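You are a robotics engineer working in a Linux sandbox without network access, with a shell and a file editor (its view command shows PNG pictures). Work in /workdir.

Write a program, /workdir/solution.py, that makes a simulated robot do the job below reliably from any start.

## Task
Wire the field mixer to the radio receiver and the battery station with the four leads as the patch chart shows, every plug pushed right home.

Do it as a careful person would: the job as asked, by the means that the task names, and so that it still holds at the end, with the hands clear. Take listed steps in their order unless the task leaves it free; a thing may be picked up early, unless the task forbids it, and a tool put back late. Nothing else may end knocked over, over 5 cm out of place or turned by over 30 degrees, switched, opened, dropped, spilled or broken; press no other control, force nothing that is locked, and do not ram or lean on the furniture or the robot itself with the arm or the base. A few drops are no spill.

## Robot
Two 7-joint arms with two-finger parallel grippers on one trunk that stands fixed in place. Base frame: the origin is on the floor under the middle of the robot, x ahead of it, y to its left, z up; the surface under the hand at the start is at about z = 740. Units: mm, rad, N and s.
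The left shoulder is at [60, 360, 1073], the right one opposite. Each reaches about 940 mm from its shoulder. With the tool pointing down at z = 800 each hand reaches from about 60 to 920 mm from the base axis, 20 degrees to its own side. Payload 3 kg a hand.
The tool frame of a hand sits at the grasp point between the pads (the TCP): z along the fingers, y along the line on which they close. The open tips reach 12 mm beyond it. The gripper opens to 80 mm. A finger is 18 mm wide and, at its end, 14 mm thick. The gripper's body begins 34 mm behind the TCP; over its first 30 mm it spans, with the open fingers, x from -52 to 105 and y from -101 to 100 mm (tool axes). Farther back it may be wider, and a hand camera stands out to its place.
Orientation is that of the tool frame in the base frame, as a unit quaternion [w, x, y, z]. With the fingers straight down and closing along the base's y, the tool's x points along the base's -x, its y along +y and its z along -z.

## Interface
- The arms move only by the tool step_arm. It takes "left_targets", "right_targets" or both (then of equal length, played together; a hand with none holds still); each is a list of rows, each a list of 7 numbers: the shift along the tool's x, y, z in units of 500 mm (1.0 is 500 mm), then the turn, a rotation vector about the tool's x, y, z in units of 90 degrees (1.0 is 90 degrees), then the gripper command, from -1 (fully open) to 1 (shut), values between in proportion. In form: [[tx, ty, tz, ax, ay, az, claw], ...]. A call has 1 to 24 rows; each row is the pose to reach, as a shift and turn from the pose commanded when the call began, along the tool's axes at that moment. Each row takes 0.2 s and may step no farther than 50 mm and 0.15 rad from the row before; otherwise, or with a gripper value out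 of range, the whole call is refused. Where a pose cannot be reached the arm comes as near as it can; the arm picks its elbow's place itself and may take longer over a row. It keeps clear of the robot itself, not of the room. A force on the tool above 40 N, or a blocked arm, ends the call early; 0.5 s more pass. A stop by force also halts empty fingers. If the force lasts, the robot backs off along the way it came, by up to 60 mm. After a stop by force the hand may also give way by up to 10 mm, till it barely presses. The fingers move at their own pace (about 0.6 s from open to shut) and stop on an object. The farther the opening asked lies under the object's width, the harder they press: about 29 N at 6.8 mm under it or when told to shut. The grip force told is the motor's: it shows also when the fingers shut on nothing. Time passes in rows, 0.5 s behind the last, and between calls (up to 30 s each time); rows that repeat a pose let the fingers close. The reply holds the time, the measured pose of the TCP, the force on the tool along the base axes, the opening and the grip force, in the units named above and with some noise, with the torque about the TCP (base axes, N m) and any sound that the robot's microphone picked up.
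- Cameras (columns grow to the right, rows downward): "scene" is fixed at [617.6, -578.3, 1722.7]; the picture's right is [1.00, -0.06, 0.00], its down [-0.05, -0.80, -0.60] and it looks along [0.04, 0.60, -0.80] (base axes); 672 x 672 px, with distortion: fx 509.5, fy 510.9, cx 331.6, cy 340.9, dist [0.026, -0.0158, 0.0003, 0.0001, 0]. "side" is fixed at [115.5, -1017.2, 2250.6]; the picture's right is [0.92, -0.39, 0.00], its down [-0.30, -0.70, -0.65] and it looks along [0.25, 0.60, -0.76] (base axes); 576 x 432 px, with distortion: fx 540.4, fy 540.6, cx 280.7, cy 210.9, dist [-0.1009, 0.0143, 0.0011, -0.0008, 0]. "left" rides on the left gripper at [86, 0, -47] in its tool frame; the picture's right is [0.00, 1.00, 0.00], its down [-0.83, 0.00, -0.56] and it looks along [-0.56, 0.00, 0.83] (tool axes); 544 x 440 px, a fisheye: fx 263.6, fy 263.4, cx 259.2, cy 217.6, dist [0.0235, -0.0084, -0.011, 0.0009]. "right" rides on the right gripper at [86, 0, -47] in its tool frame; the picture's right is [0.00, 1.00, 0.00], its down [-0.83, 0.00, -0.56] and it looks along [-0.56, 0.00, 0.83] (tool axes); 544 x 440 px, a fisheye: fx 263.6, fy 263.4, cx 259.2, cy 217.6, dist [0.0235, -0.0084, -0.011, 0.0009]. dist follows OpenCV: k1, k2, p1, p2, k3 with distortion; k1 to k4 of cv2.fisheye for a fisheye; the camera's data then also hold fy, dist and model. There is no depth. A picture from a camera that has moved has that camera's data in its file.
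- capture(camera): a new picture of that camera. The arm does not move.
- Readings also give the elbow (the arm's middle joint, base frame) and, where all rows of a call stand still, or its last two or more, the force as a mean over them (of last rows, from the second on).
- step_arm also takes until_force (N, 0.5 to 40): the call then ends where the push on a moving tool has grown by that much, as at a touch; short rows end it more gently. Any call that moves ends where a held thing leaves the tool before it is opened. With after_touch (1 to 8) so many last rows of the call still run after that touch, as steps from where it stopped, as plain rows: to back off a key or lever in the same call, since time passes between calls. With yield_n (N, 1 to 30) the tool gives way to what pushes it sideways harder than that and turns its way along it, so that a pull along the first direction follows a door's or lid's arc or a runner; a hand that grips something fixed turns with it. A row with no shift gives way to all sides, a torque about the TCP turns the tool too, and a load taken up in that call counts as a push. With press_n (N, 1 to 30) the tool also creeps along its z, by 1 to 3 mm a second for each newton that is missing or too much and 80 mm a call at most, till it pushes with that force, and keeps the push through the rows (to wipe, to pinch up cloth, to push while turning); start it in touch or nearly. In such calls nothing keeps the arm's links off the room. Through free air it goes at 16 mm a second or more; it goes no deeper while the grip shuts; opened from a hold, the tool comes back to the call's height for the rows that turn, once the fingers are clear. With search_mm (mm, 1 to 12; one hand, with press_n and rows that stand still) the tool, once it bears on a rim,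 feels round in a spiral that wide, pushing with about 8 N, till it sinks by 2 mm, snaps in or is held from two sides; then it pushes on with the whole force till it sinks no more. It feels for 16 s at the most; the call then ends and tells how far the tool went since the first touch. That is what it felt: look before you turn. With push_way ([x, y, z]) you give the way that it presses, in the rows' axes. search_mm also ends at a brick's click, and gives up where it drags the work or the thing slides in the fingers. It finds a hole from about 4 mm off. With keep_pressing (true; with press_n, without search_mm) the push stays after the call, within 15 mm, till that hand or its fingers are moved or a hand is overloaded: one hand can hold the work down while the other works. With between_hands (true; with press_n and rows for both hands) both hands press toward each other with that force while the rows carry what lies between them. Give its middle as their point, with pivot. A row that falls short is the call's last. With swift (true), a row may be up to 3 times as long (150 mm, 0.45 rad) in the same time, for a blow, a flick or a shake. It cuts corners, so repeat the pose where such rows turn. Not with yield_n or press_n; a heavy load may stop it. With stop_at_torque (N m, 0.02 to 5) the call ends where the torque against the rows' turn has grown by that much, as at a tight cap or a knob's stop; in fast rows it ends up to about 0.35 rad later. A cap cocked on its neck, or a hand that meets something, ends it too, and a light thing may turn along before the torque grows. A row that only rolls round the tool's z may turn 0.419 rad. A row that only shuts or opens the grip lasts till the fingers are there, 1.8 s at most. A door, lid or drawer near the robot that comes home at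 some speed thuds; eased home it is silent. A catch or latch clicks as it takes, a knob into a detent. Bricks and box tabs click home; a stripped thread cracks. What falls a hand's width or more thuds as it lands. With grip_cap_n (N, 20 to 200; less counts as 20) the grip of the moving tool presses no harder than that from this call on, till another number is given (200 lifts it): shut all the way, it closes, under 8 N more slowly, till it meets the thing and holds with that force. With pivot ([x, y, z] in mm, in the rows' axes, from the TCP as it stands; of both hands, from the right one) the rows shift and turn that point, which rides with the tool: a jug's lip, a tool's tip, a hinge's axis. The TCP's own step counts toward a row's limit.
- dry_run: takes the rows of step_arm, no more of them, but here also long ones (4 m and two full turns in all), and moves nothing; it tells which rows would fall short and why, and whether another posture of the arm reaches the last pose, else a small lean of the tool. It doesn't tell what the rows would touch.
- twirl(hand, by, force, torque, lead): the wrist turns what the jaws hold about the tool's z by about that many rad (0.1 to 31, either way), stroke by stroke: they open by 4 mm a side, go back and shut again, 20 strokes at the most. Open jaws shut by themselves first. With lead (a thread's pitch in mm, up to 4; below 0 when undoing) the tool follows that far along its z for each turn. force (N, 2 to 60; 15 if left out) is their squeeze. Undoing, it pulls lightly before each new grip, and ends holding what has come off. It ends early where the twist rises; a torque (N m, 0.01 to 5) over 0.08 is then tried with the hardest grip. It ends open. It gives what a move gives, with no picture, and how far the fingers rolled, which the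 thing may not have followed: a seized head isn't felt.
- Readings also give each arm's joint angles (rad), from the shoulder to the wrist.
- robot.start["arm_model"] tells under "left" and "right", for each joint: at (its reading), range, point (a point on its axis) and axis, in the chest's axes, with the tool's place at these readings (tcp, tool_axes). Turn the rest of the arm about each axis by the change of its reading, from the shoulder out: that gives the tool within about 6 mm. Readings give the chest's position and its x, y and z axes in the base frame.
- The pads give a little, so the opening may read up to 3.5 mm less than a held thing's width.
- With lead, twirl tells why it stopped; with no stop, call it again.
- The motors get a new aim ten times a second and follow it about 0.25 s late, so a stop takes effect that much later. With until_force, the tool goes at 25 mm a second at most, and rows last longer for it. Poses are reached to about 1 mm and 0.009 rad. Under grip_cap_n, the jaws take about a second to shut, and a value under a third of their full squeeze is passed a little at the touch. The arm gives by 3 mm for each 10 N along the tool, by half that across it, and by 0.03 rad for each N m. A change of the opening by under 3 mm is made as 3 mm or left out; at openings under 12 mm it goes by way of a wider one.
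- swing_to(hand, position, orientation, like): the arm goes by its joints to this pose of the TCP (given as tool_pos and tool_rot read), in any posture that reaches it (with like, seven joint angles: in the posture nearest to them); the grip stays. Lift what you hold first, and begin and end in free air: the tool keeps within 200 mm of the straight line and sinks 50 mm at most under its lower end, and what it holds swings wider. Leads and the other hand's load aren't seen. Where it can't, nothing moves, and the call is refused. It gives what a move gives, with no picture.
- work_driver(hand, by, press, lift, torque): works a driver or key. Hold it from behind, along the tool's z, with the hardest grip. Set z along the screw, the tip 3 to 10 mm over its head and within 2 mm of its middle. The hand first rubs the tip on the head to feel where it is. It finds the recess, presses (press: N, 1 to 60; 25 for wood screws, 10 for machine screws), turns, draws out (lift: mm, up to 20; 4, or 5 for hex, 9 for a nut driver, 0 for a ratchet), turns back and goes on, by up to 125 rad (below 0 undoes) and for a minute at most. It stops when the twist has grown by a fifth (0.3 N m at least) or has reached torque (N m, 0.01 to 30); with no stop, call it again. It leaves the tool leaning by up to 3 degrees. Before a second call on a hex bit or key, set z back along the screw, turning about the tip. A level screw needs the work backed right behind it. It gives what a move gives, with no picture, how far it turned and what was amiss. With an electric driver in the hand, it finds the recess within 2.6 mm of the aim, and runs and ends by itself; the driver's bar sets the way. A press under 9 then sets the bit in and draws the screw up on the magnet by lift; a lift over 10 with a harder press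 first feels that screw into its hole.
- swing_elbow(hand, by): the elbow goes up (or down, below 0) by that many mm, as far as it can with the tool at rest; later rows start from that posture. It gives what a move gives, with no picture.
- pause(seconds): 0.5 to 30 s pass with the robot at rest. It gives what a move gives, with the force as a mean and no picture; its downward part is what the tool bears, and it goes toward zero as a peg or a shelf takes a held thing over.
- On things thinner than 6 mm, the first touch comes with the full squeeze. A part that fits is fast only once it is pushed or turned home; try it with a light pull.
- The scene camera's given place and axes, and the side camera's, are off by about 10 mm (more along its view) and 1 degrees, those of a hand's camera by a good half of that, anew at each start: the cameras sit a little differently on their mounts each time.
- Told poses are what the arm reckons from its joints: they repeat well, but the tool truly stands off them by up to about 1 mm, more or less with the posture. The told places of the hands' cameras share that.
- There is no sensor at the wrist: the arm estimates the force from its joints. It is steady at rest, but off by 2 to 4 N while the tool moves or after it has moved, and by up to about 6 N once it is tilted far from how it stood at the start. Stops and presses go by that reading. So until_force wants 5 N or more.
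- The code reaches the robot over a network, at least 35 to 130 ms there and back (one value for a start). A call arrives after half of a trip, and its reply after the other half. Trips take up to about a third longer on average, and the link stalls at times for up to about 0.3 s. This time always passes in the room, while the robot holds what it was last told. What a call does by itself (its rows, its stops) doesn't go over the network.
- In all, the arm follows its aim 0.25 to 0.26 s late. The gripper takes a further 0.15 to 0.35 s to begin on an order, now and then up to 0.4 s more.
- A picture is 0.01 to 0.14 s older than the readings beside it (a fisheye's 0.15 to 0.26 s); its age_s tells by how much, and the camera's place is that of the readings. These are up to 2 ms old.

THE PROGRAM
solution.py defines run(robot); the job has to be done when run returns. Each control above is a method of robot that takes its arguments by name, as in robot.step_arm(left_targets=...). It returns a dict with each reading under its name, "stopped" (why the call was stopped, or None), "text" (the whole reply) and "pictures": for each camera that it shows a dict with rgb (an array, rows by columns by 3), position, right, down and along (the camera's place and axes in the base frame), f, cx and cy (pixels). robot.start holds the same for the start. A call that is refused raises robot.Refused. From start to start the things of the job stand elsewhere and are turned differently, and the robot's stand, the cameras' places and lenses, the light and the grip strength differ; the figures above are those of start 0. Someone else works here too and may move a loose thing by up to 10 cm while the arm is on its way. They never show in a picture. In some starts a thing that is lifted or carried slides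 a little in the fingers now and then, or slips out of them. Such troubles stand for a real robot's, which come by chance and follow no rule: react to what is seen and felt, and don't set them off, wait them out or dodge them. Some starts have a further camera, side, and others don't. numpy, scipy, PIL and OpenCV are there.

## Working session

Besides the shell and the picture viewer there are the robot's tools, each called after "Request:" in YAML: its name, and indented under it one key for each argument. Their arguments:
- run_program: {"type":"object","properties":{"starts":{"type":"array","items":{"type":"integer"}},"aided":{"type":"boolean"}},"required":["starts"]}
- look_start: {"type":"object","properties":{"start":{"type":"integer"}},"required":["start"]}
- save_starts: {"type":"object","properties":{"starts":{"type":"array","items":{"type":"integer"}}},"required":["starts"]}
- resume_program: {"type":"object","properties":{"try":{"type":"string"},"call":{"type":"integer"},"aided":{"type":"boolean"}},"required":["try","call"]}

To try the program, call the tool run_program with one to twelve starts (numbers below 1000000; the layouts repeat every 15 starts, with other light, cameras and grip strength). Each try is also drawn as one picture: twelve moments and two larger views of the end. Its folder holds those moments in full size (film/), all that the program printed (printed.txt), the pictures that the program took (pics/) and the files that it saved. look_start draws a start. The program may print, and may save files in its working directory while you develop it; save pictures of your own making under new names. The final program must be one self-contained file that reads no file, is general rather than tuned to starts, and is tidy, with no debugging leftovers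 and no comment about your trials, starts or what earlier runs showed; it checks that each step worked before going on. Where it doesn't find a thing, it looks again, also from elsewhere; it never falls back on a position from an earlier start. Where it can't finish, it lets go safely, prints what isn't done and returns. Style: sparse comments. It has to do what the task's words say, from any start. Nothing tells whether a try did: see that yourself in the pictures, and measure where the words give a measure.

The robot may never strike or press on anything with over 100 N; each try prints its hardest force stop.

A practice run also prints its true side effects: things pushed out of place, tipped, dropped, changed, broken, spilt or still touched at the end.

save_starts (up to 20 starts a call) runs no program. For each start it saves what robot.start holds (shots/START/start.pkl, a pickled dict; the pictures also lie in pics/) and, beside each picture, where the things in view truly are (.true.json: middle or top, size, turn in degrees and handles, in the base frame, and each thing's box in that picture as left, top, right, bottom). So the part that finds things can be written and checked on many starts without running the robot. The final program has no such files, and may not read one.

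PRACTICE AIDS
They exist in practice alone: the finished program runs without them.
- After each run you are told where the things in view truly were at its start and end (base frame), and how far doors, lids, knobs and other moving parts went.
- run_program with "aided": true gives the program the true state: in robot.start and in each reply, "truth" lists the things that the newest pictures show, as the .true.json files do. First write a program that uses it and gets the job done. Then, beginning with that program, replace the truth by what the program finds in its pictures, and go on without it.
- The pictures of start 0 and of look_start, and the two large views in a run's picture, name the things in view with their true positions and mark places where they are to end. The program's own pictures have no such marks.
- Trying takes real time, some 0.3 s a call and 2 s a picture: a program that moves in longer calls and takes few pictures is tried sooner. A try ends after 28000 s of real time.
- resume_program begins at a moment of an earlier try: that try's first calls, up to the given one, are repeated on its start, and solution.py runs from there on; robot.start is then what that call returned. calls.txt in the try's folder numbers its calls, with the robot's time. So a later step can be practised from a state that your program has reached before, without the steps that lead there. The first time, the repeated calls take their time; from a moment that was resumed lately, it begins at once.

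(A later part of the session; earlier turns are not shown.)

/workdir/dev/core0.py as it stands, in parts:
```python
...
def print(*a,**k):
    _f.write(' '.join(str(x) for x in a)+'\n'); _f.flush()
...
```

Request:
run_program:
  starts: [600005,611120,622230,633001,644102,655218,666004,677121,688237,699008,710109,721225]

```text
start 600005: the program ran to its end; ended at 819 s after 471 calls; force stops 0; side effects: none; picture: runs/055_start600005/film.png
truly, at the start (base frame, mm): red lead middle [628.0, 865.0, 743.0]; red plug middle [623.0, 733.0, 747.0], turned 6.0 degrees; red plug middle [665.0, 738.0, 747.0], turned 6.0 degrees; blue lead middle [359.0, 817.0, 743.0]; blue plug middle [411.0, 695.0, 747.0], turned 31.0 degrees; blue plug middle [447.0, 717.0, 747.0], turned 31.0 degrees; yellow lead middle [804.0, -307.0, 744.0]; yellow plug middle [820.0, -188.0, 746.0], turned 163.0 degrees; yellow plug middle [862.0, -193.0, 746.0], turned 162.0 degrees; white lead middle [748.0, -322.0, 743.0]; white plug middle [730.0, -197.0, 746.0], turned 2.0 degrees; white plug middle [772.0, -206.0, 746.0], turned -1.0 degrees; battery station middle [726.0, 13.0, 797.0], turned -93.0 degrees
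truly, at the end (base frame, mm): red lead middle [585.0, 464.0, 776.0]; red plug middle [707.0, 561.0, 791.0], turned 90.0 degrees; red plug middle [695.0, 366.0, 791.0], turned 87.0 degrees; blue lead middle [579.0, 399.0, 769.0]; blue plug middle [690.0, 286.0, 791.0], turned -94.0 degrees; blue plug middle [702.0, 491.0, 791.0], turned -98.0 degrees; yellow lead middle [568.0, 135.0, 776.0]; yellow plug middle [669.0, 52.0, 791.0], turned 83.0 degrees; yellow plug middle [677.0, 206.0, 791.0], turned 87.0 degrees; white lead middle [568.0, 83.0, 776.0]; white plug middle [662.0, -17.0, 791.0], turned -67.0 degrees; white plug middle [673.0, 166.0, 791.0], turned 87.0 degrees; radio receiver middle [758.0, 517.0, 826.0], turned -93.0 degrees

start 611120: the program ran to its end; ended at 871 s after 487 calls; force stops 0; side effects: none; picture: runs/055_start611120/film.png
truly, at the start (base frame, mm): red lead middle [628.0, 865.0, 743.0]; red plug middle [624.0, 732.0, 747.0], turned 6.0 degrees; red plug middle [665.0, 738.0, 747.0], turned 6.0 degrees; blue lead middle [360.0, 817.0, 743.0]; blue plug middle [412.0, 694.0, 747.0], turned 31.0 degrees; blue plug middle [447.0, 717.0, 747.0], turned 31.0 degrees; yellow lead middle [804.0, -308.0, 744.0]; yellow plug middle [820.0, -188.0, 746.0], turned 163.0 degrees; yellow plug middle [862.0, -193.0, 746.0], turned 162.0 degrees; white lead middle [748.0, -323.0, 743.0]; white plug middle [730.0, -197.0, 746.0], turned 2.0 degrees; white plug middle [772.0, -206.0, 746.0], turned -1.0 degrees; battery station middle [726.0, 13.0, 797.0], turned -93.0 degrees; work board middle [656.0, 267.0, 745.0], turned -93.0 degrees; field mixer middle [741.0, 262.0, 793.0], turned -93.0 degrees; radio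 receiver middle [755.0, 517.0, 826.0], turned -93.0 degrees
truly, at the end (base frame, mm): red lead middle [586.0, 466.0, 776.0]; red plug middle [709.0, 562.0, 791.0], turned 88.0 degrees; red plug middle [695.0, 365.0, 791.0], turned 86.0 degrees; blue lead middle [580.0, 399.0, 769.0]; blue plug middle [691.0, 286.0, 791.0], turned -94.0 degrees; blue plug middle [703.0, 492.0, 791.0], turned 103.0 degrees; yellow lead middle [569.0, 135.0, 776.0]; yellow plug middle [669.0, 52.0, 791.0], turned 84.0 degrees; yellow plug middle [678.0, 206.0, 791.0], turned 87.0 degrees; white lead middle [562.0, 84.0, 777.0]; white plug middle [663.0, -18.0, 791.0], turned 67.0 degrees; white plug middle [673.0, 166.0, 791.0], turned 88.0 degrees; radio receiver middle [760.0, 518.0, 826.0], turned -95.0 degrees

start 622230: the program ran to its end; ended at 908 s after 491 calls; force stops 0; side effects: none; picture: runs/055_start622230/film.png
truly, at the start (base frame, mm): red lead middle [612.0, 847.0, 743.0]; red plug middle [650.0, 720.0, 747.0], turned 24.0 degrees; red plug middle [688.0, 738.0, 747.0], turned 24.0 degrees; blue lead middle [483.0, 786.0, 743.0]; blue plug middle [537.0, 665.0, 747.0], turned 32.0 degrees; blue plug middle [572.0, 688.0, 747.0], turned 32.0 degrees; yellow lead middle [851.0, -386.0, 743.0]; yellow plug middle [849.0, -261.0, 746.0], turned 173.0 degrees; yellow plug middle [891.0, -267.0, 746.0], turned 173.0 degrees; white lead middle [644.0, -414.0, 743.0]; white plug middle [671.0, -294.0, 746.0], turned 158.0 degrees; white plug middle [709.0, -310.0, 746.0], turned 158.0 degrees; radio receiver middle [722.0, 466.0, 826.0], turned -88.0 degrees; battery station middle [741.0, -38.0, 797.0], turned -88.0 degrees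; work board middle [647.0, 208.0, 745.0], turned -88.0 degrees
truly, at the end (base frame, mm): red lead middle [557.0, 400.0, 780.0]; red plug middle [670.0, 505.0, 791.0], turned 94.0 degrees; red plug middle [676.0, 310.0, 791.0], turned 92.0 degrees; blue lead middle [563.0, 324.0, 770.0]; blue plug middle [672.0, 435.0, 791.0], turned 97.0 degrees; blue plug middle [679.0, 230.0, 791.0], turned 91.0 degrees; yellow lead middle [568.0, 87.0, 784.0]; yellow plug middle [680.0, -6.0, 791.0], turned -87.0 degrees; yellow plug middle [674.0, 149.0, 791.0], turned 92.0 degrees; white lead middle [577.0, 37.0, 778.0]; white plug middle [680.0, -75.0, 791.0], turned -72.0 degrees; white plug middle [673.0, 110.0, 791.0], turned 92.0 degrees; radio receiver middle [725.0, 467.0, 826.0], turned -88.0 degrees

start 633001: the program ran to its end; ended at 1000 s after 542 calls; force stops 0; side effects: none; picture: runs/055_start633001/film.png
truly, at the start (base frame, mm): red lead middle [669.0, 849.0, 743.0]; red plug middle [667.0, 717.0, 747.0], turned 4.0 degrees; red plug middle [708.0, 722.0, 747.0], turned 8.0 degrees; blue lead middle [572.0, 807.0, 743.0]; blue plug middle [581.0, 667.0, 747.0], turned 4.0 degrees; blue plug middle [628.0, 695.0, 747.0], turned 7.0 degrees; yellow lead middle [882.0, -381.0, 743.0]; yellow plug middle [896.0, -257.0, 746.0], turned 165.0 degrees; yellow plug middle [936.0, -268.0, 746.0], turned 165.0 degrees; white lead middle [790.0, -412.0, 743.0]; white plug middle [724.0, -308.0, 746.0], turned -157.0 degrees; white plug middle [763.0, -292.0, 746.0], turned -157.0 degrees
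truly, at the end (base frame, mm): red lead middle [635.0, 410.0, 778.0]; red plug middle [759.0, 504.0, 791.0], turned 90.0 degrees; red plug middle [743.0, 307.0, 791.0], turned 87.0 degrees; blue lead middle [633.0, 334.0, 769.0]; blue plug middle [753.0, 434.0, 791.0], turned 89.0 degrees; blue plug middle [739.0, 227.0, 791.0], turned 85.0 degrees; yellow lead middle [618.0, 75.0, 776.0]; yellow plug middle [719.0, -8.0, 791.0], turned 85.0 degrees; yellow plug middle [726.0, 147.0, 791.0], turned 87.0 degrees; white lead middle [618.0, 22.0, 777.0]; white plug middle [713.0, -78.0, 791.0], turned 60.0 degrees; white plug middle [722.0, 107.0, 791.0], turned 87.0 degrees
Setback: the white plug has slid in the fingers.

start 644102: the program ran to its end; ended at 876 s after 479 calls; force stops 0; side effects: none; picture: runs/055_start644102/film.png
truly, at the start (base frame, mm): red lead middle [636.0, 837.0, 743.0]; red plug middle [700.0, 721.0, 747.0], turned 36.0 degrees; red plug middle [733.0, 747.0, 747.0], turned 37.0 degrees; blue lead middle [530.0, 876.0, 743.0]; blue plug middle [525.0, 743.0, 747.0], turned 5.0 degrees; blue plug middle [566.0, 748.0, 747.0], turned 5.0 degrees; yellow lead middle [859.0, -322.0, 743.0]; yellow plug middle [851.0, -198.0, 746.0], turned 175.0 degrees; yellow plug middle [893.0, -202.0, 746.0], turned 175.0 degrees; white lead middle [722.0, -330.0, 743.0]; white plug middle [689.0, -212.0, 746.0], turned -173.0 degrees; white plug middle [730.0, -207.0, 746.0], turned -173.0 degrees; battery station middle [745.0, 11.0, 797.0], turned -90.0 degrees
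truly, at the end (base frame, mm): red lead middle [577.0, 454.0, 781.0]; red plug middle [695.0, 556.0, 791.0], turned 97.0 degrees; red plug middle [693.0, 360.0, 791.0], turned 91.0 degrees; blue lead middle [582.0, 378.0, 770.0]; blue plug middle [695.0, 486.0, 791.0], turned 98.0 degrees; blue plug middle [694.0, 280.0, 791.0], turned 90.0 degrees; yellow lead middle [581.0, 124.0, 776.0]; yellow plug middle [686.0, 47.0, 791.0], turned 87.0 degrees; yellow plug middle [687.0, 199.0, 791.0], turned 91.0 degrees; white lead middle [584.0, 71.0, 777.0]; white plug middle [683.0, -23.0, 791.0], turned 84.0 degrees; white plug middle [686.0, 159.0, 791.0], turned 91.0 degrees; radio receiver middle [749.0, 516.0, 826.0], turned -90.0 degrees

start 655218: the program ran to its end; ended at 923 s after 533 calls; force stops 0; side effects: none; picture: runs/055_start655218/film.png
truly, at the start (base frame, mm): red lead middle [637.0, 915.0, 743.0]; red plug middle [624.0, 783.0, 747.0], turned 2.0 degrees; red plug middle [666.0, 786.0, 747.0], turned 2.0 degrees; blue lead middle [489.0, 828.0, 743.0]; blue plug middle [428.0, 710.0, 747.0], turned -20.0 degrees; blue plug middle [468.0, 697.0, 747.0], turned -20.0 degrees; yellow lead middle [786.0, -275.0, 745.0]; yellow plug middle [836.0, -161.0, 746.0], turned 146.0 degrees; yellow plug middle [870.0, -185.0, 746.0], turned 147.0 degrees; white lead middle [776.0, -301.0, 744.0]; white plug middle [690.0, -211.0, 746.0], turned -147.0 degrees; white plug middle [728.0, -189.0, 746.0], turned -55.0 degrees; battery station middle [754.0, 33.0, 797.0], turned -91.0 degrees
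truly, at the end (base frame, mm): red lead middle [593.0, 481.0, 780.0]; red plug middle [712.0, 579.0, 791.0], turned 91.0 degrees; red plug middle [708.0, 384.0, 791.0], turned 89.0 degrees; blue lead middle [596.0, 404.0, 770.0]; blue plug middle [711.0, 509.0, 791.0], turned 93.0 degrees; blue plug middle [707.0, 304.0, 791.0], turned 89.0 degrees; yellow lead middle [592.0, 149.0, 775.0]; yellow plug middle [696.0, 70.0, 791.0], turned 83.0 degrees; yellow plug middle [698.0, 224.0, 791.0], turned 89.0 degrees; white lead middle [595.0, 93.0, 772.0]; white plug middle [692.0, 0.0, 791.0], turned -91.0 degrees; white plug middle [695.0, 184.0, 791.0], turned 89.0 degrees; radio receiver middle [765.0, 538.0, 826.0], turned -91.0 degrees
Setback: the white plug has slid in the fingers.
Setback: the red plug has slid in the fingers.

start 666004: the program ran to its end; ended at 824 s after 477 calls; force stops 0; side effects: none; picture: runs/055_start666004/film.png
truly, at the start (base frame, mm): red lead middle [701.0, 829.0, 743.0]; red plug middle [689.0, 697.0, 747.0], turned 2.0 degrees; red plug middle [731.0, 700.0, 747.0], turned 2.0 degrees; blue lead middle [449.0, 703.0, 743.0]; blue plug middle [436.0, 571.0, 747.0], turned 2.0 degrees; blue plug middle [478.0, 574.0, 747.0], turned 2.0 degrees; yellow lead middle [772.0, -414.0, 743.0]; yellow plug middle [751.0, -291.0, 746.0], turned -179.0 degrees; yellow plug middle [793.0, -291.0, 746.0], turned -179.0 degrees; white lead middle [668.0, -407.0, 743.0]; white plug middle [642.0, -287.0, 746.0], turned -177.0 degrees; white plug middle [684.0, -286.0, 746.0], turned -177.0 degrees; battery station middle [771.0, -46.0, 797.0], turned -89.0 degrees; field mixer middle [767.0, 204.0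, 793.0], turned -89.0 degrees; work board middle [682.0, 203.0, 745.0], turned -89.0 degrees; radio receiver middle [762.0, 459.0, 826.0], turned -89.0 degrees
truly, at the end (base frame, mm): red lead middle [597.0, 394.0, 775.0]; red plug middle [715.0, 305.0, 791.0], turned 90.0 degrees; blue lead middle [596.0, 328.0, 768.0]; blue plug middle [716.0, 225.0, 791.0], turned -91.0 degrees; blue plug middle [712.0, 428.0, 791.0], turned 97.0 degrees; yellow lead middle [599.0, 68.0, 778.0]; yellow plug middle [711.0, -11.0, 791.0], turned 89.0 degrees; yellow plug middle [708.0, 145.0, 791.0], turned 91.0 degrees; white lead middle [611.0, 33.0, 779.0]; white plug middle [710.0, -81.0, 791.0], turned -7.0 degrees; white plug middle [706.0, 105.0, 791.0], turned 90.0 degrees; radio receiver middle [765.0, 459.0, 826.0], turned -89.0 degrees

start 677121: the program ran to its end; ended at 868 s after 488 calls; force stops 0; side effects: none; picture: runs/055_start677121/film.png
truly, at the start (base frame, mm): red lead middle [683.0, 863.0, 743.0]; red plug middle [692.0, 736.0, 747.0], turned 11.0 degrees; red plug middle [733.0, 736.0, 747.0], turned 17.0 degrees; blue lead middle [619.0, 870.0, 743.0]; blue plug middle [602.0, 738.0, 747.0], turned 0.0 degrees; blue plug middle [644.0, 740.0, 747.0], turned 2.0 degrees; yellow lead middle [823.0, -394.0, 743.0]; yellow plug middle [864.0, -276.0, 746.0], turned 153.0 degrees; yellow plug middle [901.0, -297.0, 746.0], turned 153.0 degrees; white lead middle [660.0, -417.0, 743.0]; white plug middle [658.0, -294.0, 746.0], turned 172.0 degrees; white plug middle [699.0, -301.0, 746.0], turned 172.0 degrees; battery station middle [730.0, -24.0, 797.0], turned -89.0 degrees; field mixer middle [727.0, 226.0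, 793.0], turned -89.0 degrees; work board middle [642.0, 225.0, 745.0], turned -89.0 degrees; radio receiver middle [725.0, 481.0, 826.0], turned -89.0 degrees
truly, at the end (base frame, mm): red lead middle [558.0, 419.0, 780.0]; red plug middle [674.0, 521.0, 791.0], turned 122.0 degrees; red plug middle [675.0, 325.0, 791.0], turned 91.0 degrees; blue lead middle [563.0, 343.0, 770.0]; blue plug middle [674.0, 451.0, 791.0], turned 94.0 degrees; blue plug middle [676.0, 245.0, 791.0], turned 90.0 degrees; yellow lead middle [576.0, 104.0, 780.0]; yellow plug middle [670.0, 10.0, 791.0], turned -75.0 degrees; yellow plug middle [669.0, 165.0, 791.0], turned 91.0 degrees; white lead middle [572.0, 62.0, 777.0]; white plug middle [669.0, -60.0, 791.0], turned -84.0 degrees; white plug middle [667.0, 125.0, 791.0], turned 89.0 degrees; radio receiver middle [728.0, 481.0, 826.0], turned -90.0 degrees

start 688237: the program ran to its end; ended at 867 s after 469 calls; force stops 0; side effects: none; picture: runs/055_start688237/film.png
truly, at the start (base frame, mm): red lead middle [641.0, 894.0, 743.0]; red plug middle [693.0, 772.0, 747.0], turned 31.0 degrees; red plug middle [729.0, 795.0, 747.0], turned 31.0 degrees; blue lead middle [487.0, 882.0, 743.0]; blue plug middle [489.0, 749.0, 747.0], turned 8.0 degrees; blue plug middle [530.0, 756.0, 747.0], turned 8.0 degrees; yellow lead middle [863.0, -341.0, 743.0]; yellow plug middle [816.0, -225.0, 746.0], turned -166.0 degrees; yellow plug middle [857.0, -216.0, 746.0], turned -166.0 degrees; white lead middle [718.0, -339.0, 743.0]; white plug middle [672.0, -225.0, 746.0], turned -167.0 degrees; white plug middle [713.0, -217.0, 746.0], turned -167.0 degrees; battery station middle [768.0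, -5.0, 797.0], turned -89.0 degrees; work board middle [678.0, 243.0, 745.0], turned -89.0 degrees; field mixer middle [763.0, 245.0, 793.0], turned -89.0 degrees; radio receiver middle [758.0, 500.0, 826.0], turned -89.0 degrees
truly, at the end (base frame, mm): red lead middle [591.0, 435.0, 780.0]; red plug middle [706.0, 538.0, 791.0], turned 97.0 degrees; red plug middle [709.0, 344.0, 791.0], turned 91.0 degrees; blue lead middle [597.0, 359.0, 770.0]; blue plug middle [708.0, 468.0, 791.0], turned 98.0 degrees; blue plug middle [711.0, 264.0, 791.0], turned 91.0 degrees; yellow lead middle [595.0, 107.0, 778.0]; yellow plug middle [708.0, 28.0, 791.0], turned 90.0 degrees; yellow plug middle [705.0, 184.0, 791.0], turned 92.0 degrees; white lead middle [606.0, 72.0, 779.0]; white plug middle [707.0, -42.0, 791.0], turned -67.0 degrees; white plug middle [703.0, 144.0, 791.0], turned 91.0 degrees; radio receiver middle [761.0, 499.0, 826.0], turned -88.0 degrees

start 699008: the program ran to its end; ended at 847 s after 476 calls; force stops 0; side effects: none; picture: runs/055_start699008/film.png
truly, at the start (base frame, mm): red lead middle [725.0, 811.0, 743.0]; red plug middle [749.0, 680.0, 747.0], turned 18.0 degrees; red plug middle [788.0, 694.0, 747.0], turned 18.0 degrees; blue lead middle [543.0, 807.0, 743.0]; blue plug middle [491.0, 685.0, 747.0], turned -15.0 degrees; blue plug middle [532.0, 675.0, 747.0], turned -15.0 degrees; yellow lead middle [823.0, -402.0, 743.0]; yellow plug middle [804.0, -279.0, 746.0], turned -180.0 degrees; yellow plug middle [846.0, -279.0, 746.0], turned -180.0 degrees; white lead middle [676.0, -395.0, 743.0]; white plug middle [710.0, -277.0, 746.0], turned 155.0 degrees; white plug middle [747.0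, -296.0, 746.0], turned 155.0 degrees; work board middle [718.0, 198.0, 745.0], turned -92.0 degrees; battery station middle [795.0, -55.0, 797.0], turned -92.0 degrees; radio receiver middle [810.0, 450.0, 826.0], turned -92.0 degrees; field mixer middle [803.0, 195.0, 793.0], turned -92.0 degrees
truly, at the end (base frame, mm): red lead middle [642.0, 396.0, 780.0]; red plug middle [763.0, 493.0, 791.0], turned 91.0 degrees; red plug middle [754.0, 296.0, 791.0], turned 88.0 degrees; blue lead middle [643.0, 320.0, 770.0]; blue plug middle [759.0, 423.0, 791.0], turned 92.0 degrees; blue plug middle [752.0, 217.0, 791.0], turned 88.0 degrees; yellow lead middle [628.0, 66.0, 778.0]; yellow plug middle [737.0, -18.0, 791.0], turned 86.0 degrees; yellow plug middle [741.0, 137.0, 791.0], turned 89.0 degrees; white lead middle [635.0, 10.0, 777.0]; white plug middle [732.0, -87.0, 791.0], turned 80.0 degrees; white plug middle [738.0, 97.0, 791.0], turned 89.0 degrees

start 710109: the program ran to its end; ended at 862 s after 483 calls; force stops 0; side effects: none; picture: runs/055_start710109/film.png
truly, at the start (base frame, mm): red lead middle [663.0, 826.0, 743.0]; red plug middle [706.0, 700.0, 747.0], turned 26.0 degrees; red plug middle [743.0, 720.0, 747.0], turned 26.0 degrees; blue lead middle [525.0, 723.0, 743.0]; blue plug middle [498.0, 593.0, 747.0], turned -4.0 degrees; blue plug middle [540.0, 591.0, 747.0], turned -4.0 degrees; yellow lead middle [829.0, -405.0, 743.0]; yellow plug middle [841.0, -280.0, 746.0], turned 166.0 degrees; yellow plug middle [882.0, -291.0, 746.0], turned 166.0 degrees; white lead middle [759.0, -357.0, 743.0]; white plug middle [759.0, -234.0, 746.0], turned 171.0 degrees; white plug middle [801.0, -241.0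, 746.0], turned 171.0 degrees
truly, at the end (base frame, mm): red lead middle [654.0, 429.0, 774.0]; red plug middle [773.0, 530.0, 791.0], turned 96.0 degrees; red plug middle [766.0, 331.0, 791.0], turned 85.0 degrees; blue lead middle [652.0, 357.0, 768.0]; blue plug middle [767.0, 251.0, 791.0], turned -91.0 degrees; blue plug middle [771.0, 460.0, 791.0], turned -143.0 degrees; yellow lead middle [656.0, 92.0, 776.0]; yellow plug middle [763.0, 16.0, 791.0], turned 89.0 degrees; yellow plug middle [760.0, 171.0, 791.0], turned 91.0 degrees; white lead middle [658.0, 40.0, 777.0]; white plug middle [761.0, -54.0, 791.0], turned 84.0 degrees; white plug middle [758.0, 131.0, 791.0], turned 91.0 degrees

start 721225: the program ran to its end; ended at 829 s after 459 calls; force stops 0; side effects: none; picture: runs/055_start721225/film.png
truly, at the start (base frame, mm): red lead middle [646.0, 878.0, 743.0]; red plug middle [675.0, 749.0, 747.0], turned 20.0 degrees; red plug middle [714.0, 765.0, 747.0], turned 21.0 degrees; blue lead middle [576.0, 767.0, 743.0]; blue plug middle [489.0, 666.0, 747.0], turned -33.0 degrees; blue plug middle [525.0, 644.0, 747.0], turned -33.0 degrees; yellow lead middle [872.0, -298.0, 743.0]; yellow plug middle [799.0, -197.0, 746.0], turned -152.0 degrees; yellow plug middle [837.0, -179.0, 746.0], turned -152.0 degrees; white lead middle [746.0, -304.0, 743.0]; white plug middle [708.0, -188.0, 746.0], turned -171.0 degrees; white plug middle [750.0, -182.0, 746.0], turned -171.0 degrees; radio receiver middle [811.0, 526.0, 826.0], turned -91.0 degrees
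truly, at the end (base frame, mm): red lead middle [642.0, 468.0, 780.0]; red plug middle [760.0, 567.0, 791.0], turned 92.0 degrees; red plug middle [757.0, 372.0, 791.0], turned 90.0 degrees; blue lead middle [645.0, 392.0, 770.0]; blue plug middle [759.0, 497.0, 791.0], turned 99.0 degrees; blue plug middle [756.0, 292.0, 791.0], turned 89.0 degrees; yellow lead middle [641.0, 136.0, 775.0]; yellow plug middle [745.0, 57.0, 791.0], turned 85.0 degrees; yellow plug middle [747.0, 212.0, 791.0], turned 89.0 degrees; white lead middle [643.0, 83.0, 777.0]; white plug middle [742.0, -13.0, 791.0], turned 81.0 degrees; white plug middle [744.0, 172.0, 791.0], turned 90.0 degrees
```

```bash
cd /workdir/dev; cmp final_3.py ../solution.py && echo same; cat lastchk.py; python lastchk.py 055; python -c "
import cv2; print(cv2.imread('a.png').shape)"; for d in ../runs/055_*; do echo $d $(cat $d/printed.txt | tr '\n' '|'); done
```

```text
same
import sys,glob,cv2,numpy as np
from u import sheet
ims=[];lab=[]
for d in sorted(glob.glob(f'../runs/{sys.argv[1]}_start*')):
    fs=sorted(glob.glob(d+'/pics/*.png'),key=lambda f:int(f.split('/')[-1].split('_')[0]))[-4:]
    for f in fs:
        im=cv2.imread(f)[::-1,::-1,::-1][150:270,170:400]
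        ims.append(cv2.resize(im,None,fx=0.95,fy=0.95,interpolation=cv2.INTER_AREA)*1.3); lab.append(d.split('start')[1] if f==fs[0] else '')
sheet(ims,8,labels=lab)
(684, 1744, 3)
../runs/055_start600005
../runs/055_start611120
../runs/055_start622230
../runs/055_start633001 Setback: the white plug has slid in the fingers.|
../runs/055_start644102
../runs/055_start655218 Setback: the white plug has slid in the fingers.|Setback: the red plug has slid in the fingers.|
../runs/055_start666004
../runs/055_start677121
../runs/055_start688237
../runs/055_start699008
../runs/055_start710109
../runs/055_start721225
```

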